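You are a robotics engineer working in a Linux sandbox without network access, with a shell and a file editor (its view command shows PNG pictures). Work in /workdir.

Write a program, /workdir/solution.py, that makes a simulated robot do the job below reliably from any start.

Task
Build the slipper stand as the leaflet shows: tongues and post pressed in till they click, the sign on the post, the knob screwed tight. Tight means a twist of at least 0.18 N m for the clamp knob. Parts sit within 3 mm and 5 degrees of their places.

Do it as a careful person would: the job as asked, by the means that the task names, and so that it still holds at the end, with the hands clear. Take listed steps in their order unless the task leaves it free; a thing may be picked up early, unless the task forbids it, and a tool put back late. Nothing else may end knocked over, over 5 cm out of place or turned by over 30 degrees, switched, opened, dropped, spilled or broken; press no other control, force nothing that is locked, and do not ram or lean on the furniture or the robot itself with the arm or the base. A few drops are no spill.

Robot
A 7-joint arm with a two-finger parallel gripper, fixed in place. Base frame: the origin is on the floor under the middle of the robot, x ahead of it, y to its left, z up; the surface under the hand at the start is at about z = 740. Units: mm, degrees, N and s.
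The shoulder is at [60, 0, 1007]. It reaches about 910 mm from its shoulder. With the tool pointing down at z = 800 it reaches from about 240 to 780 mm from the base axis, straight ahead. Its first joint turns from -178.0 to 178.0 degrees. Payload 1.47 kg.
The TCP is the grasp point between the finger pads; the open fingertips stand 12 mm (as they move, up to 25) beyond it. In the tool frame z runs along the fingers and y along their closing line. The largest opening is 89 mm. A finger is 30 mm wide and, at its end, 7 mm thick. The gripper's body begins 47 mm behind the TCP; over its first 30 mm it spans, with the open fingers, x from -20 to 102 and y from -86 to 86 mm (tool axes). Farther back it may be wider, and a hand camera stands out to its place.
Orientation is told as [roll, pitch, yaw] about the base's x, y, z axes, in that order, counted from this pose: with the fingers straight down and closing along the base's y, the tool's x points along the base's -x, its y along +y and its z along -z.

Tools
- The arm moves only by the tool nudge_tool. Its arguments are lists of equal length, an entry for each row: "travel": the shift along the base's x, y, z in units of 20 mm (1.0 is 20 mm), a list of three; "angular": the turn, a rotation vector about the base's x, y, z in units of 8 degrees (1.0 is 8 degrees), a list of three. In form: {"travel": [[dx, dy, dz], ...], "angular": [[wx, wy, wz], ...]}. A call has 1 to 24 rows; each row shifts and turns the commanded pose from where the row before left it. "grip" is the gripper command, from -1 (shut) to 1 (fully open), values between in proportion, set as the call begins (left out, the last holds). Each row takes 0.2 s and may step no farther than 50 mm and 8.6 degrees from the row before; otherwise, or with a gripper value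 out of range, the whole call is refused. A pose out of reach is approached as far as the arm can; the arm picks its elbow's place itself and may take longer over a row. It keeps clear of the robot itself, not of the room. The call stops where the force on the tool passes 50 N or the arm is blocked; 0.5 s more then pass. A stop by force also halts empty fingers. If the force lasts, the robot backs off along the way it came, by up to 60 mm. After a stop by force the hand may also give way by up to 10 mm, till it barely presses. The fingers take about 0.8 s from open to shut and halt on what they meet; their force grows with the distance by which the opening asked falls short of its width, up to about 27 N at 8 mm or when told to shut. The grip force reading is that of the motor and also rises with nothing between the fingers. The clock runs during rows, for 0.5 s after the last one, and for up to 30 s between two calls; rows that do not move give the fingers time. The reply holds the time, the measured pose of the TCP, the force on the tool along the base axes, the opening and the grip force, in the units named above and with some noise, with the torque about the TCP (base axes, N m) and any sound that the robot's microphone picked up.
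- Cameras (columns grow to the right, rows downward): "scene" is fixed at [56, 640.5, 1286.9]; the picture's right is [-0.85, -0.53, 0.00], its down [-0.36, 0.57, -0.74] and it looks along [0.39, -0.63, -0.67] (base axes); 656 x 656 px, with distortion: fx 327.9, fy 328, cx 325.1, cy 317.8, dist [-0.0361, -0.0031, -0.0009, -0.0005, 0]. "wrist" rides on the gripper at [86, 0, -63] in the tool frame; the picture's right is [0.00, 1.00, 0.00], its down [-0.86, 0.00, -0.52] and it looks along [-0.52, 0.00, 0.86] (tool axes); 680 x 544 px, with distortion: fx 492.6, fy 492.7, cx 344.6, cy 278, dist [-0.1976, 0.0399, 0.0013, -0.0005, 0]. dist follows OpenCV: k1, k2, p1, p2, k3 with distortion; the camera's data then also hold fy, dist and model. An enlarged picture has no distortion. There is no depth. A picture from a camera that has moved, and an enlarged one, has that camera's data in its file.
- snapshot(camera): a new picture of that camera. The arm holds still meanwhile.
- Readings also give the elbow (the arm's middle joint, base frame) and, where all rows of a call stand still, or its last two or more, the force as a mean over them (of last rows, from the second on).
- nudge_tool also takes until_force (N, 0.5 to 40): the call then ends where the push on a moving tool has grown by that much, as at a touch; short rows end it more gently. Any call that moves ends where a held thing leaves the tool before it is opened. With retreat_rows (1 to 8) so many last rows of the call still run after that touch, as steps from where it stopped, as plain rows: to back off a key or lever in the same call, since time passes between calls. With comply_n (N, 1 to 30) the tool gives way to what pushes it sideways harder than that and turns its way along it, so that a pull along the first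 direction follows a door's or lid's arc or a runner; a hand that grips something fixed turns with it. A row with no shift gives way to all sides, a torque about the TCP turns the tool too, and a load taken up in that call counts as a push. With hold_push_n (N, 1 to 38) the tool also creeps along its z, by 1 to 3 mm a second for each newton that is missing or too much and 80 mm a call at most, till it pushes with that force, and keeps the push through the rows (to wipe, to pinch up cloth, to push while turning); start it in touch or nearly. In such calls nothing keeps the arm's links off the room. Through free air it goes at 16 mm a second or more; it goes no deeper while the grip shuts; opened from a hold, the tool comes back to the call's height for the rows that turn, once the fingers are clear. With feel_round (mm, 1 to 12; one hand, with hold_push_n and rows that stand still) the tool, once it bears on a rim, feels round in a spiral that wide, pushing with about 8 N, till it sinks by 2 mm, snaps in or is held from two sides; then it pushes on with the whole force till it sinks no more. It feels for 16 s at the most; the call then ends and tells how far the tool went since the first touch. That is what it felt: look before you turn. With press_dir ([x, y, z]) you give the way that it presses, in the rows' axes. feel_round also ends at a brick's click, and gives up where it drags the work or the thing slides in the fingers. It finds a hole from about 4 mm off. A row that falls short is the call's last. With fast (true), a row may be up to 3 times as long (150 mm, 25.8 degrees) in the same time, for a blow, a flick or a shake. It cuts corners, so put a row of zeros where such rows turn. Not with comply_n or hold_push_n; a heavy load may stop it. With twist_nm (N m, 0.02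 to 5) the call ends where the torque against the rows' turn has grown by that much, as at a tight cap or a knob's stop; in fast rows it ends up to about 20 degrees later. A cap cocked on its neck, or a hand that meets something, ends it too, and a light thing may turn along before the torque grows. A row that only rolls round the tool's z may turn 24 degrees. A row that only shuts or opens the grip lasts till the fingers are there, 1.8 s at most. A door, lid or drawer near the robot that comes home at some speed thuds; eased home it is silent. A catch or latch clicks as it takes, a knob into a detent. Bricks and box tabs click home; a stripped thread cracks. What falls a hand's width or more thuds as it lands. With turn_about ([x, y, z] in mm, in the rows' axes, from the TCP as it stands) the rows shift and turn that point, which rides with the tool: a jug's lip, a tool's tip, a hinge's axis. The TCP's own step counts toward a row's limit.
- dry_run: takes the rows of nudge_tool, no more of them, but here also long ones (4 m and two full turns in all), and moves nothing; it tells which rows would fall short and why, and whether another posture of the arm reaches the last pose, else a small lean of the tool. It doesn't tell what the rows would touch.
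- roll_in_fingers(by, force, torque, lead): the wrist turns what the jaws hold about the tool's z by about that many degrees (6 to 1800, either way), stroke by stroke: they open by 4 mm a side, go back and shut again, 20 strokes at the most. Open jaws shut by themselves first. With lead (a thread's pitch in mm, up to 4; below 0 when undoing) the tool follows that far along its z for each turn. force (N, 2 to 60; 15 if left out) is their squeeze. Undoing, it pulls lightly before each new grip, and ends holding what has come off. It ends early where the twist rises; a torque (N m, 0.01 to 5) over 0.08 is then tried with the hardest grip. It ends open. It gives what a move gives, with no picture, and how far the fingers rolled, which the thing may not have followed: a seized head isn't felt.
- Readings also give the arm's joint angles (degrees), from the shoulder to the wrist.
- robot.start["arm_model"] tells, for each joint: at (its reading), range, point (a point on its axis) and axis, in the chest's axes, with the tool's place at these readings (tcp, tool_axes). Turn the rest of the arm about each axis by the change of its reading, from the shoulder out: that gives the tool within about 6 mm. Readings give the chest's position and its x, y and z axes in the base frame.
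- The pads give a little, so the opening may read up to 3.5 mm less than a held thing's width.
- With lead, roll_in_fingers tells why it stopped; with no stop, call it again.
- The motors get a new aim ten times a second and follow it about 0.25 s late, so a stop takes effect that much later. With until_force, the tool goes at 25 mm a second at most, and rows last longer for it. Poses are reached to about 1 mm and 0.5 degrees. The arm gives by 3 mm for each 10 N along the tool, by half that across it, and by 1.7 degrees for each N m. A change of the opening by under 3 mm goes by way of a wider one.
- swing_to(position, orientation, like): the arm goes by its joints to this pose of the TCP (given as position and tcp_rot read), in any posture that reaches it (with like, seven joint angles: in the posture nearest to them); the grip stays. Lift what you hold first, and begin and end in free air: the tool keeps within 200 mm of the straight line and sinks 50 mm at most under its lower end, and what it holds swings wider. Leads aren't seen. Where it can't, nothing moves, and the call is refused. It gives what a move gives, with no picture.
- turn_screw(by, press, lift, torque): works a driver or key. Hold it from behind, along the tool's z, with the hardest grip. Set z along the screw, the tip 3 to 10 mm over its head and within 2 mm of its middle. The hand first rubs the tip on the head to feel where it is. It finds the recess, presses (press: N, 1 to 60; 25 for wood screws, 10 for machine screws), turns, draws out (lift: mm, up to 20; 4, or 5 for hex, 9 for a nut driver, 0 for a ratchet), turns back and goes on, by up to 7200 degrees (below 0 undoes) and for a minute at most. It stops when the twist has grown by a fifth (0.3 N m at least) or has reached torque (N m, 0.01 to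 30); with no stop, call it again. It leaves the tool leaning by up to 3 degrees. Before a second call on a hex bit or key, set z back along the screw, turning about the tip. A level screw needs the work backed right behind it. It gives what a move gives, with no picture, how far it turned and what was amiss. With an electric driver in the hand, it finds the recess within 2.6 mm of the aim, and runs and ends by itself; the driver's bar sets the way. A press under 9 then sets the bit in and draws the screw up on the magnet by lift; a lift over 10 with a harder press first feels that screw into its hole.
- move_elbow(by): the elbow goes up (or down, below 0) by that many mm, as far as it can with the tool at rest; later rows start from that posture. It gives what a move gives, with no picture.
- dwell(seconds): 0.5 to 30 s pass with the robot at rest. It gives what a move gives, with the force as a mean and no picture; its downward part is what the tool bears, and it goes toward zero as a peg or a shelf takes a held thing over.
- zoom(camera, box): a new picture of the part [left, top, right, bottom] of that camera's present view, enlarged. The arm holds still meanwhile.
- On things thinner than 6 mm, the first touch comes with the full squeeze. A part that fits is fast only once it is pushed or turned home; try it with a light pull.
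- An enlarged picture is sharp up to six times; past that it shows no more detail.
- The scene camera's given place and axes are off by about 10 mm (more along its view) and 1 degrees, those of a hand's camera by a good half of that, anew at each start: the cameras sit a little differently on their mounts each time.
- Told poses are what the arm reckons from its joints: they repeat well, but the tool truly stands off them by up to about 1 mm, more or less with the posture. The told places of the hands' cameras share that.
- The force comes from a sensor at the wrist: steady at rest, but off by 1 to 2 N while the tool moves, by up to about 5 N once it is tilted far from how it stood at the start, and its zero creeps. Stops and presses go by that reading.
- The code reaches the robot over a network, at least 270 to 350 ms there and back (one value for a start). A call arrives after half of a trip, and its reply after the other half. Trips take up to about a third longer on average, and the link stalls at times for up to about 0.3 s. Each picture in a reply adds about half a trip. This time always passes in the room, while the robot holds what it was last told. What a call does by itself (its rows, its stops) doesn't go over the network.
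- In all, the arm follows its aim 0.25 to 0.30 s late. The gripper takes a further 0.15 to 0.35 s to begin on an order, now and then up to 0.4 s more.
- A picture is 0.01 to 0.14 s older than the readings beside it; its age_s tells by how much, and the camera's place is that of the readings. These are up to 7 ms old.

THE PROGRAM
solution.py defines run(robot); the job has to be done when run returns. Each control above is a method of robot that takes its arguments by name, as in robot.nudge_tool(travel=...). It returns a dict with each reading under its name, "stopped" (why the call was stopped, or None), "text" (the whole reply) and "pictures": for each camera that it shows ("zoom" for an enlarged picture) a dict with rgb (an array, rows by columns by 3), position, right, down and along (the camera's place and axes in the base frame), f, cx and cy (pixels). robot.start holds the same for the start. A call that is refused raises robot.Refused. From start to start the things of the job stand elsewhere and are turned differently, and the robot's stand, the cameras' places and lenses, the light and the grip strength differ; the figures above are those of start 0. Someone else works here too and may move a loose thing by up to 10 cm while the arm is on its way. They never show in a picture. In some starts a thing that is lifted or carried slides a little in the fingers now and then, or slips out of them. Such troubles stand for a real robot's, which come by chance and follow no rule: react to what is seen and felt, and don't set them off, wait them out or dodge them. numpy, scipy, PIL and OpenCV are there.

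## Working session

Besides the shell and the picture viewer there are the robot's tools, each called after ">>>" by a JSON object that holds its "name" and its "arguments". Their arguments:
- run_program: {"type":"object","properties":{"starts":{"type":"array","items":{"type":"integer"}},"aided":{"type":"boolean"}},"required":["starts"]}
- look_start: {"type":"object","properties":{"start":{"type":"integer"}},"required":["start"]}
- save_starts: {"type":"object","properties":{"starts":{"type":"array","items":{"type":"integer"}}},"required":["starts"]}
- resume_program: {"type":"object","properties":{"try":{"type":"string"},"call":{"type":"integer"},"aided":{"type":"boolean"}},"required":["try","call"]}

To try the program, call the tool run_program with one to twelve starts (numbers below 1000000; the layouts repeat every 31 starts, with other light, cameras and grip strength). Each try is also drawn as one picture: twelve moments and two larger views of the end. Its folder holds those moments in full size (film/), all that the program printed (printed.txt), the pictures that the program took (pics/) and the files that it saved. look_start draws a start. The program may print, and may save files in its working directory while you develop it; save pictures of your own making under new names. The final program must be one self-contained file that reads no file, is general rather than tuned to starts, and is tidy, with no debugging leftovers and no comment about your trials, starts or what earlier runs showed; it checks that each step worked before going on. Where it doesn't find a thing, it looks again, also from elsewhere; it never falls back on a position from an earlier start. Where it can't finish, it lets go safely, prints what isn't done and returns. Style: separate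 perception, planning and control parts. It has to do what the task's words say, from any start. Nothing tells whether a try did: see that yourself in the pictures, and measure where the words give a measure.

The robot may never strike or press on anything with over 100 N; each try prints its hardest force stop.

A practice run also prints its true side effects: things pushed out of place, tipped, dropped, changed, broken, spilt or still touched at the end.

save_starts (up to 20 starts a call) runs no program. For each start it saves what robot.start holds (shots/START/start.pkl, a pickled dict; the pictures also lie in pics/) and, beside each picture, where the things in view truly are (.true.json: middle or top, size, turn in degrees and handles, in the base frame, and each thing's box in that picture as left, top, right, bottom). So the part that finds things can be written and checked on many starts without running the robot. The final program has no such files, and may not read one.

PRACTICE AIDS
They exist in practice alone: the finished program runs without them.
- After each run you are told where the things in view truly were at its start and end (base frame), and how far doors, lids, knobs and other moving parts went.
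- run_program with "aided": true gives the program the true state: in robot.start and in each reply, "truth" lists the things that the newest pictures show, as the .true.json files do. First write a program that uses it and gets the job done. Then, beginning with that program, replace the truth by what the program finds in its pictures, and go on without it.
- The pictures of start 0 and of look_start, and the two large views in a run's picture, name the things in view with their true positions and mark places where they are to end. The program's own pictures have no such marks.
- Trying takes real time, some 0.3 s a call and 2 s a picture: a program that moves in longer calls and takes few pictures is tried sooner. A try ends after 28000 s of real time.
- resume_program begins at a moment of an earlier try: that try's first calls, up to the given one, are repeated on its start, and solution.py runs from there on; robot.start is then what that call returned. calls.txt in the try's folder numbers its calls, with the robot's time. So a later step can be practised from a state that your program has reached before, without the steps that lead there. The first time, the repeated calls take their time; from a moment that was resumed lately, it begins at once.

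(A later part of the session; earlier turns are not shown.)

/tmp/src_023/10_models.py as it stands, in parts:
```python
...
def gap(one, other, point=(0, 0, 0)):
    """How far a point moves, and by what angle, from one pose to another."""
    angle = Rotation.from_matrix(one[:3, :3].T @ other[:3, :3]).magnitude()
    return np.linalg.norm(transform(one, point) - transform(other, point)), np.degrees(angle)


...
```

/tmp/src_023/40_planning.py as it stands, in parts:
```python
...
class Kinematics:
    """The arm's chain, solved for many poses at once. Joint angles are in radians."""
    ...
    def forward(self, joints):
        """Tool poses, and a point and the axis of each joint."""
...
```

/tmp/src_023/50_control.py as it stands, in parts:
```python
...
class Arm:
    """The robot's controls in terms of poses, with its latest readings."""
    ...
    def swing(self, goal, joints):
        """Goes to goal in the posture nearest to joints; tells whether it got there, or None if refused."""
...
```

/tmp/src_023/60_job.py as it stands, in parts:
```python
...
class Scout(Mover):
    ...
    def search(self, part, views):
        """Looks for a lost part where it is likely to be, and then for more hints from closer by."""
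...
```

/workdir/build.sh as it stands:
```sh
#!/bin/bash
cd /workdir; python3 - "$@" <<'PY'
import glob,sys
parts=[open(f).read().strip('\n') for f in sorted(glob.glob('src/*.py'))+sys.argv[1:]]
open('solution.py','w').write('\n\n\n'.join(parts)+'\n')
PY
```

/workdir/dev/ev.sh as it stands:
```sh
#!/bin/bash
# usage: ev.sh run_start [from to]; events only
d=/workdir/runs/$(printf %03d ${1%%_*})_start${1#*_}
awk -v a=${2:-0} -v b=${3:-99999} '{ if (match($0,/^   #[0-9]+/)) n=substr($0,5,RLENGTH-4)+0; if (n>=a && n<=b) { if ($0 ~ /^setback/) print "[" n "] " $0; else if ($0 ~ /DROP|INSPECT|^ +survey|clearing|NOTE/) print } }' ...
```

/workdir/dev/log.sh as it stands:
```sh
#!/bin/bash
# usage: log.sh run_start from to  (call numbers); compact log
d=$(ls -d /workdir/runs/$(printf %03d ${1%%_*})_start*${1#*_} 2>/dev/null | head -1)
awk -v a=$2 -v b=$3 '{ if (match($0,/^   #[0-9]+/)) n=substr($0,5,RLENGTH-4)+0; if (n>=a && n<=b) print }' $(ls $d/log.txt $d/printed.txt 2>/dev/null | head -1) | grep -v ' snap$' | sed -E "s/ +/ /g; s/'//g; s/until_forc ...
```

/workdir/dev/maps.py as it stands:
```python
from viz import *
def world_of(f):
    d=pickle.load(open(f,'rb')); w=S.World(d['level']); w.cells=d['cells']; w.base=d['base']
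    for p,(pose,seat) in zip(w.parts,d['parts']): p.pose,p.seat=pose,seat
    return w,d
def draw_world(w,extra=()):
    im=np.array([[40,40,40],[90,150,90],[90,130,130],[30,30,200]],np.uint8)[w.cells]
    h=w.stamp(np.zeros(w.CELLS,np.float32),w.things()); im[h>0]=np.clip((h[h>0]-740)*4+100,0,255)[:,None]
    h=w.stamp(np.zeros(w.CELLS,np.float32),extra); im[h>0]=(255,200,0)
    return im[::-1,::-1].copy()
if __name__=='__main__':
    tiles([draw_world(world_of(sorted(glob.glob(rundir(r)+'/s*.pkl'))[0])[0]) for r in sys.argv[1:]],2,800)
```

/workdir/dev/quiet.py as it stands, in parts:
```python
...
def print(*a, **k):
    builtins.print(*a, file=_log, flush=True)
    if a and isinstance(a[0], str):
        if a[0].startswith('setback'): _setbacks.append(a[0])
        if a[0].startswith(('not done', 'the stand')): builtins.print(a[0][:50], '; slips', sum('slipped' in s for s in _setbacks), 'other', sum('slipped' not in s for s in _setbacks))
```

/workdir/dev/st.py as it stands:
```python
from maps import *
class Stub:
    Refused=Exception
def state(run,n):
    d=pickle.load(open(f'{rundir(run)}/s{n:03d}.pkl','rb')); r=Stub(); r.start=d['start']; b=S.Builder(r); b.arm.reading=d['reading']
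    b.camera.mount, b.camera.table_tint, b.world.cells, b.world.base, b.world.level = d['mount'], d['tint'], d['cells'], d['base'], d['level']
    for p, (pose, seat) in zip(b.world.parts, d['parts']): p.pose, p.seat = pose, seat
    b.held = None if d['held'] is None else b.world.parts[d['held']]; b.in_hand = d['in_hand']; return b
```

>>> {"name": "run_program", "arguments": {"starts": [186,190,194,195,198,199,209,215], "aided": true}}

```text
start 186: the program ran to its end; ended at 1110 s after 459 calls; force stops 0; side effects: none; picture: runs/023_start186/film.png
truly, at the start (base frame, mm): slipper stand base middle [685.0, 95.0, 753.0], turned -82.0 degrees; slipper sign middle [476.0, -49.0, 758.0], turned 147.0 degrees; short tongue middle [680.0, -199.0, 746.0], turned -79.0 degrees; short tongue middle [703.0, 280.0, 746.0], turned -92.0 degrees; long tongue middle [626.0, 367.0, 746.0], turned -77.0 degrees; long tongue middle [715.0, -101.0, 746.0], turned -97.0 degrees; stand post middle [812.0, 107.0, 749.0], turned 179.0 degrees; clamp knob middle [498.0, 245.0, 754.0], turned -51.0 degrees; small nine tile middle [550.0, 455.0, 749.0], turned -78.0 degrees; small zero tile middle [550.0, 530.0, 749.0], turned -155.0 degrees; small two tile middle [625.0, 455.0, 749.0], turned -65.0 degrees; small six tile middle [625.0, 530.0, 749.0], turned -105.0 degrees; small seven tile middle [550.0, 600.0, 749.0], turned -70.0 degrees
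truly, at the end (base frame, mm): slipper stand base middle [684.0, 95.0, 753.0], turned -82.0 degrees; slipper sign middle [684.0, 95.0, 974.0], turned 97.0 degrees; short tongue middle [652.0, 24.0, 815.0], turned -83.0 degrees; short tongue middle [634.0, 155.0, 815.0], turned -83.0 degrees; long tongue middle [735.0, 35.0, 840.0], turned -83.0 degrees; long tongue middle [717.0, 166.0, 840.0], turned 97.0 degrees; stand post middle [684.0, 95.0, 876.0], turned -82.0 degrees; clamp knob middle [684.0, 95.0, 1006.0], turned -90.0 degrees
the stand is built ; slips 3 other 0

start 190: the program ran to its end; ended at 844 s after 320 calls; force stops 0; side effects: none; picture: runs/023_start190/film.png
truly, at the start (base frame, mm): slipper stand base middle [613.0, 20.0, 753.0], turned -88.0 degrees; slipper sign middle [503.0, -241.0, 758.0], turned -83.0 degrees; short tongue middle [604.0, -258.0, 746.0], turned -93.0 degrees; short tongue middle [716.0, 211.0, 746.0], turned -85.0 degrees; long tongue middle [744.0, 330.0, 746.0], turned -77.0 degrees; long tongue middle [660.0, -145.0, 746.0], turned -89.0 degrees; stand post middle [740.0, 27.0, 749.0], turned -178.0 degrees; clamp knob middle [449.0, 94.0, 754.0], turned -151.0 degrees
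truly, at the end (base frame, mm): slipper stand base middle [613.0, 20.0, 753.0], turned -88.0 degrees; slipper sign middle [613.0, 20.0, 974.0], turned -88.0 degrees; short tongue middle [568.0, 84.0, 815.0], turned -88.0 degrees; short tongue middle [573.0, -48.0, 815.0], turned -88.0 degrees; long tongue middle [657.0, -45.0, 840.0], turned -88.0 degrees; long tongue middle [652.0, 87.0, 840.0], turned -88.0 degrees; stand post middle [613.0, 20.0, 876.0], turned -88.0 degrees; clamp knob middle [613.0, 20.0, 1006.0], turned 173.0 degrees
the stand is built ; slips 0 other 0

start 194: the program ran to its end; ended at 983 s after 374 calls; force stops 0; side effects: none; picture: runs/023_start194/film.png
truly, at the start (base frame, mm): slipper stand base middle [416.0, 8.0, 753.0], turned -24.0 degrees; slipper sign middle [660.0, 75.0, 758.0], turned -73.0 degrees; short tongue middle [679.0, -196.0, 746.0], turned -77.0 degrees; short tongue middle [603.0, 249.0, 746.0], turned -106.0 degrees; long tongue middle [636.0, 357.0, 746.0], turned -103.0 degrees; long tongue middle [664.0, -104.0, 746.0], turned -83.0 degrees; stand post middle [749.0, 94.0, 749.0], turned 176.0 degrees; clamp knob middle [403.0, 356.0, 754.0], turned -19.0 degrees
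truly, at the end (base frame, mm): slipper stand base middle [415.0, 6.0, 753.0], turned -25.0 degrees; slipper sign middle [416.0, 6.0, 974.0], turned -25.0 degrees; short tongue middle [338.0, -4.0, 815.0], turned -26.0 degrees; short tongue middle [457.0, -60.0, 815.0], turned -26.0 degrees; long tongue middle [373.0, 72.0, 840.0], turned 156.0 degrees; long tongue middle [493.0, 16.0, 840.0], turned -26.0 degrees; stand post middle [415.0, 6.0, 876.0], turned -25.0 degrees; clamp knob middle [415.0, 6.0, 1006.0], turned -73.0 degrees
the stand is built ; slips 2 other 0

start 195: the program ran to its end; ended at 1059 s after 405 calls; force stops 0; side effects: none; picture: runs/023_start195/film.png
truly, at the start (base frame, mm): slipper stand base middle [436.0, -59.0, 753.0], turned -62.0 degrees; slipper sign middle [623.0, -114.0, 758.0], turned -114.0 degrees; short tongue middle [549.0, -371.0, 746.0], turned -97.0 degrees; short tongue middle [669.0, 60.0, 746.0], turned -86.0 degrees; long tongue middle [700.0, 162.0, 746.0], turned -73.0 degrees; long tongue middle [618.0, -278.0, 746.0], turned -76.0 degrees; stand post middle [755.0, -111.0, 749.0], turned -180.0 degrees; clamp knob middle [379.0, 157.0, 754.0], turned 14.0 degrees
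truly, at the end (base frame, mm): slipper stand base middle [436.0, -59.0, 753.0], turned -62.0 degrees; slipper sign middle [436.0, -59.0, 974.0], turned -61.0 degrees; short tongue middle [430.0, -137.0, 815.0], turned -63.0 degrees; short tongue middle [368.0, -20.0, 815.0], turned -64.0 degrees; long tongue middle [442.0, 19.0, 840.0], turned 119.0 degrees; long tongue middle [504.0, -97.0, 840.0], turned 119.0 degrees; stand post middle [436.0, -59.0, 876.0], turned -62.0 degrees; clamp knob middle [436.0, -59.0, 1006.0], turned -126.0 degrees; small nine tile middle [500.0, 255.0, 749.0], turned -78.0 degrees; small zero tile middle [500.0, 330.0, 749.0], turned -155.0 degrees; small seven tile middle [500.0, 400.0, 749.0], turned -70.0 degrees; small two tile middle [575.0, 255.0, 749.0], turned -65.0 degrees; small six tile middle [575.0, 330.0, 749.0], turned -105.0 degrees
the stand is built ; slips 2 other 2

start 198: the program ran to its end; ended at 774 s after 280 calls; force stops 0; side effects: none; picture: runs/023_start198/film.png
truly, at the start (base frame, mm): slipper stand base middle [456.0, 10.0, 753.0], turned -117.0 degrees; slipper sign middle [598.0, -336.0, 758.0], turned -90.0 degrees; short tongue middle [733.0, -343.0, 746.0], turned -110.0 degrees; short tongue middle [674.0, 110.0, 746.0], turned -111.0 degrees; long tongue middle [712.0, 204.0, 746.0], turned -94.0 degrees; long tongue middle [720.0, -245.0, 746.0], turned -90.0 degrees; stand post middle [715.0, -84.0, 749.0], turned 155.0 degrees; clamp knob middle [712.0, 285.0, 754.0], turned -17.0 degrees
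truly, at the end (base frame, mm): slipper stand base middle [456.0, 10.0, 753.0], turned -117.0 degrees; slipper sign middle [456.0, 10.0, 974.0], turned -118.0 degrees; short tongue middle [389.0, -30.0, 815.0], turned -118.0 degrees; short tongue middle [449.0, 88.0, 815.0], turned -118.0 degrees; long tongue middle [464.0, -68.0, 840.0], turned 64.0 degrees; long tongue middle [524.0, 49.0, 840.0], turned 63.0 degrees; stand post middle [456.0, 10.0, 876.0], turned -117.0 degrees; clamp knob middle [456.0, 10.0, 1006.0], turned -65.0 degrees
the stand is built ; slips 0 other 0

start 199: the program ran to its end; ended at 840 s after 323 calls; force stops 0; side effects: none; picture: runs/023_start199/film.png
truly, at the start (base frame, mm): slipper stand base middle [606.0, -1.0, 753.0], turned -95.0 degrees; slipper sign middle [403.0, 22.0, 758.0], turned -111.0 degrees; short tongue middle [680.0, -303.0, 746.0], turned -80.0 degrees; short tongue middle [578.0, 164.0, 746.0], turned -92.0 degrees; long tongue middle [678.0, 240.0, 746.0], turned -90.0 degrees; long tongue middle [648.0, -197.0, 746.0], turned -96.0 degrees; stand post middle [745.0, 0.0, 749.0], turned -179.0 degrees; clamp knob middle [520.0, -214.0, 754.0], turned -71.0 degrees
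truly, at the end (base frame, mm): slipper stand base middle [605.0, -1.0, 753.0], turned -94.0 degrees; slipper sign middle [605.0, -1.0, 974.0], turned -94.0 degrees; short tongue middle [568.0, 68.0, 815.0], turned -93.0 degrees; short tongue middle [558.0, -63.0, 815.0], turned -94.0 degrees; long tongue middle [642.0, -70.0, 840.0], turned -94.0 degrees; long tongue middle [652.0, 62.0, 840.0], turned -94.0 degrees; stand post middle [605.0, -1.0, 876.0], turned -94.0 degrees; clamp knob middle [605.0, -1.0, 1006.0], turned -158.0 degrees; small nine tile middle [500.0, 355.0, 749.0], turned -78.0 degrees; small zero tile middle [500.0, 430.0, 749.0], turned -155.0 degrees; small two tile middle [575.0, 355.0, 749.0], turned -65.0 degrees
the stand is built ; slips 0 other 0

start 209: the program ran to its end; ended at 985 s after 388 calls; force stops 0; side effects: none; picture: runs/023_start209/film.png
truly, at the start (base frame, mm): slipper stand base middle [615.0, 3.0, 753.0], turned -96.0 degrees; slipper sign middle [374.0, -205.0, 758.0], turned 132.0 degrees; short tongue middle [546.0, -321.0, 746.0], turned -79.0 degrees; short tongue middle [661.0, 174.0, 746.0], turned -95.0 degrees; long tongue middle [570.0, 258.0, 746.0], turned -92.0 degrees; long tongue middle [620.0, -194.0, 746.0], turned -93.0 degrees; stand post middle [752.0, -25.0, 749.0], turned 179.0 degrees; clamp knob middle [456.0, -19.0, 754.0], turned 16.0 degrees
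truly, at the end (base frame, mm): slipper stand base middle [615.0, 3.0, 753.0], turned -96.0 degrees; slipper sign middle [615.0, 4.0, 974.0], turned 84.0 degrees; short tongue middle [581.0, 74.0, 815.0], turned -96.0 degrees; short tongue middle [566.0, -58.0, 815.0], turned -96.0 degrees; long tongue middle [664.0, 64.0, 840.0], turned -97.0 degrees; long tongue middle [649.0, -67.0, 840.0], turned -97.0 degrees; stand post middle [615.0, 3.0, 876.0], turned -96.0 degrees; clamp knob middle [615.0, 3.0, 1006.0], turned 14.0 degrees
the stand is built ; slips 1 other 1

start 215: the program ran to its end; ended at 850 s after 297 calls; force stops 0; side effects: none; picture: runs/023_start215/film.png
truly, at the start (base frame, mm): slipper stand base middle [428.0, 68.0, 753.0], turned -19.0 degrees; slipper sign middle [704.0, -310.0, 758.0], turned 147.0 degrees; short tongue middle [650.0, -212.0, 746.0], turned -75.0 degrees; short tongue middle [701.0, 262.0, 746.0], turned -91.0 degrees; long tongue middle [688.0, 354.0, 746.0], turned -102.0 degrees; long tongue middle [670.0, -107.0, 746.0], turned -87.0 degrees; stand post middle [673.0, 97.0, 749.0], turned -163.0 degrees; clamp knob middle [384.0, 236.0, 754.0], turned 60.0 degrees
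truly, at the end (base frame, mm): slipper stand base middle [428.0, 68.0, 753.0], turned -19.0 degrees; slipper sign middle [428.0, 69.0, 974.0], turned 160.0 degrees; short tongue middle [477.0, 7.0, 815.0], turned -18.0 degrees; short tongue middle [352.0, 50.0, 815.0], turned -19.0 degrees; long tongue middle [380.0, 130.0, 840.0], turned 160.0 degrees; long tongue middle [505.0, 86.0, 840.0], turned 160.0 degrees; stand post middle [428.0, 68.0, 876.0], turned -19.0 degrees; clamp knob middle [428.0, 68.0, 1006.0], turned 2.0 degrees
the stand is built ; slips 0 other 1
```

```bash
cd /workdir; cp solution.py /tmp/sol_023.py; cp -r src /tmp/src_023; for r in 186 194 195 209 215; do echo "== $r"; dev/ev.sh 23_$r; done; grep -c REFUSED runs/023_*/log.txt | tr '\n' ' '
```

```text
== 186
[86] the long slipped
 sv [long]
 I 119 long True at [732 -91 745.] true ([733, -91, 746], 90, 1.4) tilt 90 up [ 0.02 -1 -0 ]
[156] the long slipped
 sv [long]
 I 196 long True at [725 272 762.] true ([727, 272, 763], 82, 2.4) tilt 82 up [-0.13 -0.98 0.13]
[364] the sign slipped
 sv [sign]
 I 393 sign True at [559 -19 759.] true ([561, -20, 758], 0, 2.4) tilt 0 up [0 0 1.]
== 194
[57] the long slipped
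 sv [long]
 I 87 long True at [ 541 -128 746.] true ([542, -129, 746], 90, 1.5) tilt 90 up [-0 -1 0.]
[164] the post slipped
 sv [post]
 I 198 post True at [761 99 749.] true ([761, 97, 749], 90, 1.8) tilt 90 up [-0 -1 0.]
== 195
[45] something is in the way under the long
[47] the long slipped
 sv [long]
 I 76 long True at [ 586 -251 746.] true ([586, -253, 746], 90, 1.7) tilt 90 up [-0 -1 -0.]
[85] the long slipped
 sv [long]
 I 115 long True at [ 583 -251 746.] true ([583, -253, 746], 90, 1.6) tilt 90 up [-0 -1 -0.]
[271] the fingers missed the short
 sv [short]
 I 302 short True at [615 10 746.] true ([615, 8, 746], 90, 1.7) tilt 90 up [-0 -1 -0.]
== 209
[40] the long slipped
 sv [long]
 I 70 long True at [512 216 747.] true ([514, 216, 746], 90, 1.9) tilt 90 up [ 0 -1 0.]
[274] the sign is no longer where it was
 sv [sign]
 I 303 sign False at [ 791 -174 771.] true ([318, -246, 758], 0, 478.4) tilt
 I 312 sign False at [831 -97 778.] true ([318, -246, 758], 0, 534.3) tilt
 I 326 sign True at [ 316 -246 759.] true ([318, -246, 758], 0, 2.0) tilt 0 up [-0 -0 1.]
== 215
[29] the long is no longer where it was
 sv [long]
 I 59 long True at [ 607 -103 746.] true ([605, -103, 746], 90, 1.9) tilt 90 up [ 0 -1 -0.]
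runs/023_start186/log.txt:12 runs/023_start190/log.txt:6 runs/023_start194/log.txt:1 runs/023_start195/log.txt:3 runs/023_start198/log.txt:2 runs/023_start199/log.txt:8 runs/023_start209/log.txt:8 runs/023_start215/log.txt:0 
```

```bash
cd /workdir; cat dev/presses.py | head -30; python3 dev/presses.py 23 2>&1 | tail -45 | cut -c1-170
```

```text
from viz import *
import re
def P(M): return np.r_[M[:3,3],S.Rotation.from_matrix(M[:3,:3]).as_rotvec(degrees=True)].round(1)
def one(run):
    out=[]; L=open(rundir(run)+'/log.txt').read().split('\n'); snaps=sorted(int(f[-7:-4]) for f in glob.glob(rundir(run)+'/v*.pkl')); prev=None
    V=[load(run,n) for n in snaps[:10]]; cam=V[0].camera
    for v in V: v.camera=cam
    base,_=S.calibrate(cam,V[7].d['base'],V)
    for l in L:
        m=re.match(r'   #(\d+) nudge\d+ (\{.*?\})? ?t: \S+ (\[.*?\]) (\[.*?\])',l)
        if not m: continue
        n=int(m[1]); T=tool_of(dict(position=eval(m[3]),tcp_rot=eval(m[4])))
        if m[2] and re.search(r"until_force': 6\.0",m[2]) and len(out)<7:
            v=load(run,max(s for s in snaps if s<n)); v.camera=cam
            if v.load:
                sh,p=v.load[0]
                f=S.fit_pose(sh,p,[v],S.IN_HAND,reach=4.,axes=v.tool[:3,:3],about=S.transform(v.tool,(0,0,15)))
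                fb=S.fit_pose(S.BASE,base,[v],(2,2,.7,.1,.1,.4),v.things[1:]+[(sh,f.pose)],4.); b=fb.pose
                ih=S.inverse(v.tool)@f.pose; Q=S.inverse(b)@T@ih
                seat=min([S.shift(x,y)@S.turn('z',a) for x,y in S.LONG_SOCKETS+S.SHORT_SOCKETS+[(0,0)] for a in (0,180)],key=lambda s:sum(S.gap(s,Q)))
                out.append(f'{run} {n} {sh.name[0]} base {P(S.inverse(base)@b)[[0,1,2,5]]} {fb.agreement:.2f} {f.agreement:.2f} to {P(S.inverse(seat)@Q)} '+('SNAP' if 'snap' in l else ''))
        prev=T
    return '\n'.join(re.sub(' +',' ',o) for o in out)
from multiprocessing import Pool
with Pool(2) as p: print('\n'.join(p.map(one,sys.argv[1:])))
multiprocessing.pool.RemoteTraceback: 
"""
Traceback (most recent call last):
  File "/workdir/dev/presses.py", line 5, in one
    out=[]; L=open(rundir(run)+'/log.txt').read().split('\n'); snaps=sorted(int(f[-7:-4]) for f in glob.glob(rundir(run)+'/v*.pkl')); prev=None
                   ~~~~~~^^^^^
  File "/workdir/dev/viz.py", line 23, in rundir
    a,b=str(n).split('_'); return f'/workdir/runs/{int(a):03d}_start{b}'
    ^^^
ValueError: not enough values to unpack (expected 2, got 1)
"""

The above exception was the direct cause of the following exception:

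Traceback (most recent call last):
  File "/workdir/dev/presses.py", line 25, in <module>
    with Pool(2) as p: print('\n'.join(p.map(one,sys.argv[1:])))
                                       ~~~~~^^^^^^^^^^^^^^^^^^
ValueError: not enough values to unpack (expected 2, got 1)
```

```bash
cd /workdir; grep -h REFUSED runs/023_*/log.txt | sed -E 's/\{.*\}//; s/[0-9.-]+/N/g' | sort | uniq -c | cut -c1-260; dev/log.sh 23_195 38 47 170; dev/log.sh 23_195 264 271 170
```

```text
     40    REFUSED swing_to  it found no way there; nothing moved
 #38 n1 {grip: -1.0} [656.7, -266.4, 767.1] [-0.1, -14.7, 13.8] mf: [-0.07, 0.18, 0.16] w: 52.1 q: [-22.4, 43.0, -4.3, 92.7, 21.5, 34.6, 124.3] 
 #39 n8 {uf: 12} [656.8, -266.7, 797.0] [-0.1, -14.7, 13.8] mf: [-0.28, 0.19, -0.72] w: 52.1 q: [-21.7, 39.8, -5.3, 92.9, 20.8, 37.6, 125.3] 
 #40 swing0 [656.2, -267.1, 832.3] [-0.1, -14.7, 13.8] force: [-0.4, 0.2, -0.5] w: 52.1 q: [-21.1, 36.4, -6.4, 92.3, 19.9, 41.6, 126.5] 
 #41 swing0 [623.6, -255.3, 815.7] [-2.9, -5.9, 68.6] force: [-0.3, 0.2, -0.7] w: 52.1 q: [-22.2, 36.6, -4.9, 92.0, 11.9, 49.7, 78.0] 
 #42 swing0 [585.3, -252.4, 804.7] [2.6, -5.8, 122.4] force: [-0.2, 0.4, -0.4] w: 52.1 q: [-23.6, 36.8, -2.9, 91.6, 3.0, 57.9, 29.7] 
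 #43 swing0 [544.4, -257.2, 801.6] [0.0, -15.1, 176.1] force: [0.1, 0.2, -0.4] w: 52.1 q: [-25.5, 36.7, -0.4, 91.6, -5.9, 65.8, -18.9] 
 fit feel_out long tongue d [ 2.36 1.92 0.73 0.41 -0.59 -1.06] seen 0.44 agree 1.00
 #45 n9 {uf: 3.0} [545.3, -256.8, 779.8] [0.2, -14.7, 176.0] force: [-0.4, 0.7, 3.7] w: 31.8 q: [-25.4, 38.6, -0.5, 92.5, -5.9, 62.7, -18.5] STOPPED
setback while mounting the long tongue: something is in the way under the long tongue
== recover at call 45
 #46 n8 {uf: 15} [544.8, -257.2, 838.6] [-0.2, -15.0, 176.1] mf: [-0.17, 0.11, -0.17] w: 0.0 q: [-25.4, 33.8, -0.5, 90.0, -5.4, 70.4, -19.5] 
 #47 n1 {grip: -0.63} [544.7, -257.2, 838.5] [-0.2, -15.0, 176.1] mf: [-0.09, 0.14, -0.22] w: 16.1 q: [-25.4, 33.8, -0.5, 90.0, -5.4, 70.4, -19.5] 
setback while mounting the long tongue: the long tongue slipped out of the fingers
== recover at call 47
 #264 swing0 [696.8, 63.4, 845.2] [-0.2, -0.1, -176.4] force: [0.7, 0.1, -0.4] w: 70.0 q: [5.2, 40.2, 0.6, 79.9, -0.3, 60.0, 2.2] 
 #265 swing0 [698.0, 63.6, 810.7] [-0.2, 0.0, -176.4] force: [0.5, 0.2, -0.1] w: 70.0 q: [5.2, 43.0, 0.6, 81.2, -0.3, 55.8, 2.2] 
 fit sight short tongue d [ 0.85 0. 0.57 0. -0.02 0. ] seen 1.00 agree 0.94
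 #267 n4 [697.4, 62.4, 794.7] [0.2, 0.2, -176.4] mf: [0.46, 0.22, -0.18] w: 70.0 q: [5.4, 44.1, 0.4, 82.1, -0.6, 53.6, 2.4] 
 #268 n9 {uf: 5} [698.5, 63.1, 764.8] [-0.2, -0.1, -175.9] mf: [0.38, 0.13, -0.24] w: 70.0 q: [5.1, 47.3, 0.7, 81.6, -0.4, 51.2, 1.7] 
 #269 n1 {grip: -1.0} [698.0, 63.5, 764.6] [-0.2, -0.1, -175.9] mf: [0.22, -0.09, 0.24] w: 0.0 q: [5.1, 47.3, 0.7, 81.8, -0.4, 51.0, 1.7] 
 #270 n1 {grip: 0.57} [697.8, 63.2, 764.8] [-0.1, -0.2, -175.9] mf: [0.21, 0.31, 0.02] w: 70.3 q: [5.1, 47.3, 0.7, 81.7, -0.5, 51.2, 1.7] 
 #271 n6 [697.9, 63.2, 809.5] [-0.1, -0.2, -175.9] mf: [0.2, 0.18, -0.33] w: 70.3 q: [5.1, 43.2, 0.7, 80.9, -0.4, 56.1, 1.7] 
setback while mounting the short tongue: the fingers missed the short tongue
== recover at call 271
```

```bash
cd /workdir; grep -B1 -A1 REFUSED runs/023_start186/log.txt | sed -E "s/ +/ /g; s/'//g; s/([0-9]\.[0-9])[0-9]+/\1/g; s/force: \[[^]]*\]//; s/mf: \[[^]]*\]//" | cut -c1-210 | head -24
```

```text
 #60 swing0 t: 149.7 [818.8, -2.7, 1040.3] [16.4, -61.5, -41.8]  w: 52.0 g: 27.6 q: [21.8, 31.1, -27.5, 88.7, -66.0, 12.8, -83.5] 
 REFUSED swing_to {position: [712.3, 33.0, 930.5], orientation: [-0.0, -42.0, 7.5], like: [27.5, 37.7, -46.8, 88.8, -112.0, -35.5, -58.7]} it found no way there; nothing moved
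 #61 nudge9 t: 152.7 [712.0, 32.6, 931.1] [0.0, -42.1, 7.2]  w: 52.0 g: 27.6 q: [-34.6, 24.4, 34.5, 114.9, -49.4, 4.7, -146.9] 
--
== plug at call 204
 REFUSED swing_to {position: [742.3, 210.7, 875.6], orientation: [46.1, 18.4, -78.2], like: [-9.6, 41.6, 21.1, 98.9, -64.4, -7.6, -26.0]} it found no way there; nothing moved
 #205 nudge10 t: 451.1 [742.6, 210.4, 876.1] [45.9, 18.3, -78.4]  w: 52.0 g: 28.0 q: [14.2, 44.3, -12.4, 82.4, -102.6, -23.7, 29.3] 
 REFUSED swing_to {position: [741.3, 180.2, 928.9], orientation: [36.8, -19.7, -48.6], like: [-20.3, 34.6, 37.1, 100.8, -54.6, 14.1, -84.6]} it found no way there; nothing moved
 #206 nudge10 t: 454.3 [740.8, 180.3, 928.5] [37.1, -19.7, -48.7]  w: 52.0 g: 27.9 q: [28.9, 48.8, -36.2, 62.4, -130.9, -39.2, 25.9] 
 REFUSED swing_to {position: [695.6, 163.8, 970.5], orientation: [-0.0, -30.0, 7.5], like: [-31.0, 27.7, 53.1, 102.7, -44.7, 35.8, -143.2]} it found no way there; nothing moved
 #207 nudge10 t: 457.5 [695.9, 163.8, 971.0] [0.0, -29.9, 7.7]  w: 52.0 g: 27.8 q: [29.1, 51.6, -38.7, 45.9, -147.6, -59.8, -6.1] 
 REFUSED swing_to {position: [695.6, 163.8, 935.5], orientation: [-0.0, -30.0, 7.5], like: [-28.7, 30.0, 49.5, 104.5, -49.3, 32.1, -139.4]} it found no way there; nothing moved
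 #208 nudge4 t: 459.5 [696.2, 163.8, 935.3] [0.0, -30.0, 7.7]  w: 52.0 g: 27.8 q: [31.1, 50.3, -37.8, 54.7, -147.3, -53.0, -8.5] 
--
 #249 swing0 t: 539.7 [759.9, 110.7, 1075.3] [-42.9, 56.1, -176.7]  w: 24.0 g: 27.9 q: [-26.5, 25.3, 32.1, 92.2, 65.7, 39.0, -73.3] 
 REFUSED swing_to {position: [799.2, 77.3, 1134.9], orientation: [-73.1, -7.9, 105.2], like: [-29.4, 30.4, 53.7, 84.5, 93.5, -8.9, -18.0]} it found no way there; nothing moved
 #250 nudge15 t: 543.9 [799.4, 77.4, 1135.0] [-73.3, -7.8, 105.4]  w: 24.0 g: 27.8 q: [-18.1, 24.8, 35.6, 85.9, 97.6, -1.5, -13.8] 
 REFUSED swing_to {position: [660.9, 92.1, 1090.2], orientation: [-0.0, -42.0, 7.6], like: [-31.9, 35.7, 74.9, 76.7, 121.6, -56.8, 37.3]} it found no way there; nothing moved
 #251 nudge15 t: 549.6 [660.6, 92.4, 1090.4] [0.0, -41.9, 7.8]  w: 24.0 g: 27.2 q: [96.5, 27.7, -97.3, 113.6, 51.5, 34.3, 146.7] 
 REFUSED swing_to {position: [660.9, 92.1, 1020.2], orientation: [-0.0, -42.0, 7.6], like: [-34.6, 33.3, 70.4, 91.0, 118.3, -45.1, 46.7]} it found no way there; nothing moved
 #252 nudge5 t: 551.8 [661.3, 91.7, 1020.0] [0.2, -42.2, 7.3]  w: 24.0 g: 27.7 q: [89.4, 25.3, -84.3, 119.5, 59.0, 23.0, 139.6] 
 REFUSED swing_to {position: [660.9, 92.1, 965.2], orientation: [-0.0, -42.0, 7.6], like: [-32.2, 31.8, 63.7, 99.9, 112.1, -36.6, 56.6]} it found no way there; nothing moved
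 #253 nudge5 t: 554.0 [660.6, 92.1, 965.0] [0.0, -42.0, 7.5]  w: 24.0 g: 28.2 q: [78.9, 24.9, -69.9, 121.3, 68.9, 16.0, 130.3] 
 REFUSED swing_to {position: [660.9, 92.1, 930.2], orientation: [-0.0, -42.0, 7.6], like: [-28.7, 30.9, 57.8, 105.2, 105.5, -31.5, 65.8]} it found no way there; nothing moved
```

```bash
cd /workdir; cat > dev/t_sw.py <<'E'
import re,glob,sys,numpy as np
np.set_printoptions(suppress=True,linewidth=200)
acc=[];ref=[]
for f in sorted(glob.glob('/workdir/runs/%s_*/log.txt'%sys.argv[1])):
    q0=None
    for l in open(f):
        q=re.search(r'q: (\[.*?\])',l)
        if 'REFUSED' in l:
            like=np.array(eval(re.search(r"'like': (\[.*?\])",l)[1])); ref.append((q0,like))
        elif q and l.startswith('   #'):
            q=np.array(eval(q[1]))
            if 'swing' in l[:20] and q0 is not None: acc.append((q0,q))
            q0=q
print('refused with a short step:')
for a,b in ref:
    if abs(a-b).max()<64: print(a.round().astype(int),b.round().astype(int))
print('accepted odd:')
n=0
for a,b in acc:
    if (b[5]<10 and a[5]>b[5]+5) or abs(b[2])>60:
        n+=1
        if n%3==0: print(a.round().astype(int),b.round().astype(int))
E
python3 dev/t_sw.py 023 | head -60
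```

```text
refused with a short step:
[ 22  31 -28  89 -66  13 -84] [  28   38  -47   89 -112  -36  -59]
[  1  49   5  97 -74 -29  32] [-10  42  21  99 -64  -8 -26]
[-26  25  32  92  66  39 -73] [-29  30  54  85  94  -9 -18]
[-18  25  36  86  98  -2 -14] [-32  36  75  77 122 -57  37]
[ 16  21  21 115  43   4 103] [ -1  19  33 120  95 -23  95]
[  14    3  -20  129 -105    5  -18] [  34    4  -45  126 -124  -18  -67]
[ 19  24 -30 100 -60  18 -96] [  28   23  -51  113 -104  -29  -79]
[-14  29  39 102  86   3  24] [-23  22  50 113 105 -29  79]
[-39  26  22  97  77  33 -69] [-36  24  43  94 103  -6 -11]
[-27  20  31  96 103  -2  -6] [-32  21  64  91 131 -46  46]
[ 44  27 -22  89 -74  39  63] [  41   24  -44   90 -103   -4    9]
[  30   21  -30   91 -104    0    5] [  36   22  -65   91 -131  -46  -46]
[-78 -51  37 108  31 114 127] [-68 -48  26 119  24  91  80]
[-59  13   7 142 -76 -36  33] [-39  15   5 126 -57  11  14]
[-47  36   5 127 -51 -34  15] [-49  10   7 125 -92 -49 -36]
[ -6  20   2  85 -94   9  33] [ -29   -2    9   99 -121  -35  -17]
[  6  23  -5  94  98   4 -26] [ 21  10  -8 101 119 -25  21]
[  2  10  -7 104  90  13 -35] [ 28 -10 -16 116 115 -26  17]
[-18  18  27 114  49  -1  94] [-17  20  42 114 106 -30  84]
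[-21  23  35  84  74   2  73] [-24  18  53  91 134 -46  51]
[ 42  32 -31 101 -86  12  74] [  43   33  -62   91 -103  -26   17]
[ -6  27  29 101  85   3  25] [-12  22  38 109 108 -31  83]
[ -2  -1  16 113  98   6  71] [ -1 -10  24 128 144 -28  58]
[ 42  35 -32  96 -83  13  73] [  43   36  -62   88 -101  -27   18]
accepted odd:
[ 19  20  -1 100  21  33 -37] [ 12  33   1  99 -26   1  -1]
[  37   41  -41   66 -149  -50  -11] [  35   43  -43   55 -149  -60   -8]
[ 18   4 -20 130 -88  25  34] [  14    3  -20  129 -105    5  -18]
[ 26  10   1 115   0  55 -16] [ 18  19   2 126 -19  10  -4]
[  65   17  -80  119 -119  -27  -58] [  53   13  -66  125 -110  -19  -72]
[  90    7 -103  141  -84  -15 -102] [ 100   32 -123  145  -97  -38  -83]
[-27 -12  -1 142 -52   7  20] [ -40  -12   -6  149 -111  -39   66]
[-39  -4   9 131  32  28 -52] [-46  14   7 132 -12  -4 -19]
[-43  10   0 124 -92 -50 -36] [ -48  -15    7  122 -134  -64  -87]
[ -17   -2   -2   98 -122  -35  -16] [ -48  -24   12  113 -147  -78  -67]
[ -42  -24    2  150 -143  -48  -90] [ -43  -28    4  142 -146  -57  -81]
[ 18 -11   1 141  56   7 -44] [ 32 -11   6 148 110 -38 -66]
[ 35 -13   5 148 121 -45 111] [ 36 -18   2 140 129 -51  96]
[ 43 -22 -11 156 130 -41  97] [ 44 -25 -13 151 135 -47  89]
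[ 12  10   3 121  47  13 -38] [ 26   3   3 142  93 -33 -54]
[ 31  34  10 106  44  -1 -87] [ 48  38   6 106 102 -48 -50]
[  30   21  -54  120 -105  -25  -77] [  38   16  -62  120 -116  -26  -68]
[ 25  25   1 104  -1  51  23] [ 38  25  -3 119  29  10   0]
[-46  17  61 143  55 -28 131] [-55   8  69 148  53 -23 138]
[-86  21 109 138  93 -34  93] [-87  27 114 128 106 -43  74]
[-15  28  13  77  18  51  95] [-21  23  35  84  74   2  73]
[-12  24 -13 114   8  43 130] [-29  31  -8 116 -41  -2  80]
[-48   7  55 133  87 -14  99] [-66  11  74 121 121 -21  60]
[-36  32  41 102  61 -41  43] [-35  31  62  89 118 -46  54]
[-124  -25  105  152  -45  -36 -131] [-110  -20   90  156  -46  -32 -133]
[  8 -27 -16 144  79 -11 -92] [  23  -28  -24  144  134  -50 -105]
```

```bash
cd /workdir; cat > dev/x_swing.py <<'E'
def run(robot):
    arm, K = Arm(robot), Kinematics(robot.start)
    def go(q, tag):
        q = np.radians(q); pose = K.forward(q)[0][0]; before = np.degrees(arm.joints).round()
        t = arm.reading['t']; r = arm.swing(pose, q)
        print(tag, np.degrees(q).round(), 'REFUSED' if r is None else ('got', (np.degrees(arm.joints) - np.degrees(q)).round(), round(arm.reading['t'] - t, 1)))
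        return r
    cases = [([22, 31, -28, 89, -66, 13, -84], [28, 38, -47, 89, -112, -36, -59]),
             ([-26, 25, 32, 92, 66, 39, -73], [-29, 30, 54, 85, 94, -9, -18]),
             ([16, 21, 21, 115, 43, 4, 103], [-1, 19, 33, 120, 95, -23, 95]),
             ([-6, 20, 2, 85, -94, 9, 33], [-29, -2, 9, 99, -121, -35, -17])]
    for a, b in cases:
        a, b = np.array(a, float), np.array(b, float); a[1] -= 25; b[1] -= 25
        now = np.degrees(arm.joints)
        for q in np.linspace(now, a, 6)[1:]: go(q, '  to start')
        if go(b, 'whole') is None:
            for q in np.linspace(a, b, 6)[1:]: go(q, ' fifth')
        print(robot.dry_run(travel=[[0, 0, 0]], angular=[[0, 0, 0]])['text'][:200])
E
cat > /tmp/np.py <<'E'
np.set_printoptions(suppress=True, linewidth=200)
E
./build.sh /tmp/np.py dev/x_swing.py; cd dev; cat > t_sw2.py <<'E'
exec(open('t_sw.py').read().split("print('refused")[0])
from st import *
K=state('21_168',647).planner.kinematics
def feat(a,b):
    P,pts,_=K.forward(np.radians(np.linspace(a,b,30))); p=P[:,:3,3]; line=np.linspace(p[0],p[-1],30)
    return min(p[0,2],p[-1,2])-p[:,2].min(),np.linalg.norm(p-line,axis=1).max(),S.gap(P[0],P[-1])[1]
print('ref',np.array([feat(a,b) for a,b in ref if abs(a-b).max()<64]).round().T)
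A=np.array([feat(a,b) for a,b in acc]); print('acc max',A.max(0),np.percentile(A,99,axis=0))
E
python3 t_sw2.py 023
```

```text
ref [[  0.   0.   0.   0.   0.   0.   0.   0.   0.   0.   0.   0.   0.   2.   0.   0.   0.   0.   0.   0.   0.   0.   0.   0.]
 [ 43.   6.  30.  27.  32.   8.  38.  13.  24.  24.  27.  25.   2.  18.  32.  28.  13.  25.  29.  48.  20.  17.  24.  21.]
 [ 42.  47.  91.  92.  57.  68.  40.  75.  80.  78.  80.  77.  45.  38. 104.  79.  66.  77.  42.  49.  73.  84.  42.  74.]]
acc max [ 54.33  70.82 117.45] [ 3.53 48.65 92.03]
```

>>> {"name": "run_program", "arguments": {"starts": [186], "aided": true}}

```text
start 186: the program ran to its end; ended at 45 s after 28 calls; force stops 0; side effects: none; picture: runs/024_start186/film.png
truly, at the start (base frame, mm): slipper stand base middle [685.0, 95.0, 753.0], turned -82.0 degrees; slipper sign middle [476.0, -49.0, 758.0], turned 147.0 degrees; short tongue middle [680.0, -199.0, 746.0], turned -79.0 degrees; short tongue middle [703.0, 280.0, 746.0], turned -92.0 degrees; long tongue middle [626.0, 367.0, 746.0], turned -77.0 degrees; long tongue middle [715.0, -101.0, 746.0], turned -97.0 degrees; stand post middle [812.0, 107.0, 749.0], turned 179.0 degrees; clamp knob middle [498.0, 245.0, 754.0], turned -51.0 degrees; small nine tile middle [550.0, 455.0, 749.0], turned -78.0 degrees; small zero tile middle [550.0, 530.0, 749.0], turned -155.0 degrees; small two tile middle [625.0, 455.0, 749.0], turned -65.0 degrees; small six tile middle [625.0, 530.0, 749.0], turned -105.0 degrees; small seven tile middle [550.0, 600.0, 749.0], turned -70.0 degrees
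truly, at the end (base frame, mm): slipper stand base middle [685.0, 95.0, 753.0], turned -82.0 degrees; slipper sign middle [476.0, -49.0, 758.0], turned 147.0 degrees; short tongue middle [680.0, -199.0, 746.0], turned -79.0 degrees; short tongue middle [703.0, 280.0, 746.0], turned -92.0 degrees; long tongue middle [626.0, 367.0, 746.0], turned -77.0 degrees; long tongue middle [715.0, -101.0, 746.0], turned -97.0 degrees; stand post middle [812.0, 107.0, 749.0], turned 179.0 degrees; clamp knob middle [498.0, 245.0, 754.0], turned -51.0 degrees
6.   52. -115.] ('got', array([-4.,  0.,  4., -0.,  0.,  0.,  0.]), 2.1)
  to start [  31.    2.  -16.   95.  -40.   39. -105.] ('got', array([-5.,  0.,  5., -0.,  0.,  0., -0.]), 1.4)
  to start [ 26.   4. -22.  92. -53.  26. -94.] ('got', array([-5., -0.,  6., -0., -1.,  1.,  0.]), 1.3)
  to start [ 22.   6. -28.  89. -66.  13. -84.] ('got', array([-5., -0.,  6., -0., -2.,  0.,  1.]), 2.1)
whole [  28.   13.  -47.   89. -112.  -36.  -59.] ('got', array([-2., -0.,  2.,  0., -1.,  1.,  0.]), 2.0)
every row is in reach
  to start [ 16.  10. -29.  90. -77. -21. -62.] ('got', array([-1., -0.,  2.,  1.,  1.,  0., -2.]), 2.3)
  to start [  5.   8. -14.  90. -41.  -6. -64.] ('got', array([-6., -0.,  7., -1., -4.,  1.,  3.]), 1.7)
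  to start [ -5.   5.   1.  91.  -5.   9. -67.] ('got', array([-5.,  0.,  5., -0., -1.,  0.,  1.]), 1.8)
  to start [-16.   3.  17.  91.  30.  24. -70.] ('got', array([ 4., -0., -4., -0.,  0.,  0.,  0.]), 2.5)
  to start [-26.   0.  32.  92.  66.  39. -73.] ('got', array([ 16.,  -0., -16.,   0.,   0.,  -0.,   0.]), 1.8)
whole [-29.   5.  54.  85.  94.  -9. -18.] ('got', array([  9.,  -1., -10.,   0.,   1.,   1.,   0.]), 2.2)
every row is in reach
  to start [-13.   3.  40.  91.  85.  -6.   6.] ('got', array([-5.,  0.,  5.,  0., -0., -0.,  0.]), 1.8)
  to start [-6.  1. 35. 97. 74. -3. 31.] ('got', array([-10.,   0.,  10.,  -0.,   1.,  -0.,  -1.]), 1.5)
  to start [  1.  -1.  30. 103.  64.  -1.  55.] ('got', array([-15.,  -0.,  15.,  -0.,   1.,   0.,  -0.]), 1.5)
  to start [  9.  -2.  26. 109.  53.   2.  79.] ('got', array([-3., -0.,  3., -0.,  0.,  0., -0.]), 1.6)
  to start [ 16.  -4.  21. 115.  43.   4. 103.] ('got', array([-1.,  0.,  1., -0.,  0., -0., -1.]), 1.5)
whole [ -1.  -6.  33. 120.  95. -23.  95.] ('got', array([ 1.,  0., -1., -0.,  0.,  0., -0.]), 2.9)
every row is in reach
  to start [ -1.  -6.  26. 113.  58. -17.  82.] ('got', array([ 0., -0., -0.,  0., -0.,  0., -0.]), 2.1)
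  to start [ -3.  -6.  20. 106.  20. -10.  70.] ('got', array([ -1.,   0.,   3.,  -1.,  11.,  -0., -11.]), 1.8)
  to start [ -4.  -5.  14.  99. -18.  -4.  58.] ('got', array([-1.,  0.,  1.,  0.,  2., -0., -2.]), 2.0)
  to start [ -5.  -5.   8.  92. -56.   3.  45.] ('got', array([-2.,  0.,  2., -0., -0., -0.,  1.]), 1.8)
  to start [ -6.  -5.   2.  85. -94.   9.  33.] ('got', array([-8.,  0.,  7., -0.,  0., -0.,  1.]), 1.9)
whole [ -29.  -27.    9.   99. -121.  -35.  -17.] ('got', array([-1.,  0.,  0., -0.,  1., -0., -0.]), 2.0)
every row is in reach
```

```bash
cd /workdir && ls && cat build.sh && wc -l src/* && ./build.sh && wc solution.py && diff solution.py /tmp/sol_023.py | head
```

```text
build.sh
dev
log.txt
pics
runs
shots
solution.py
src
start0
#!/bin/bash
cd /workdir; python3 - "$@" <<'PY'
import glob,sys
parts=[open(f).read().strip('\n') for f in sorted(glob.glob('src/*.py'))+sys.argv[1:]]
open('solution.py','w').write('\n\n\n'.join(parts)+'\n')
PY
   255 src/10_models.py
   583 src/20_perception.py
   142 src/30_world.py
   474 src/40_planning.py
   122 src/50_control.py
   618 src/60_job.py
  2194 total
  2204  13062 113118 solution.py
2204a2205,2296
> 
> 
> import pickle, time as _time, functools
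> np.set_printoptions(suppress=True, precision=2, linewidth=200)
> _B = {}
> def _brief(o):
>     keep = [l for l in o['text'].split('\n') if not l.startswith(('chest', 'elbow', 'joints allow', 'force' if 'mean force' in o else '$', 'grasp_force' if o['gripper_width'] > 60 else '$', '$' if _B.get('knob') else 'moment'))]
>     return ' '.join(keep).replace('mean force','mf').replace('grasp_force','g').replace('position: ', '').replace('tcp_rot: ', '').replace('gripper_width', 'w').replace('joint angles', 'q').replace('; the commanded pose now lies on the row\'s line, as far along as the tool got','').replace('the force on the tool changed by as much as was asked','touch')
> class _Spy:
```

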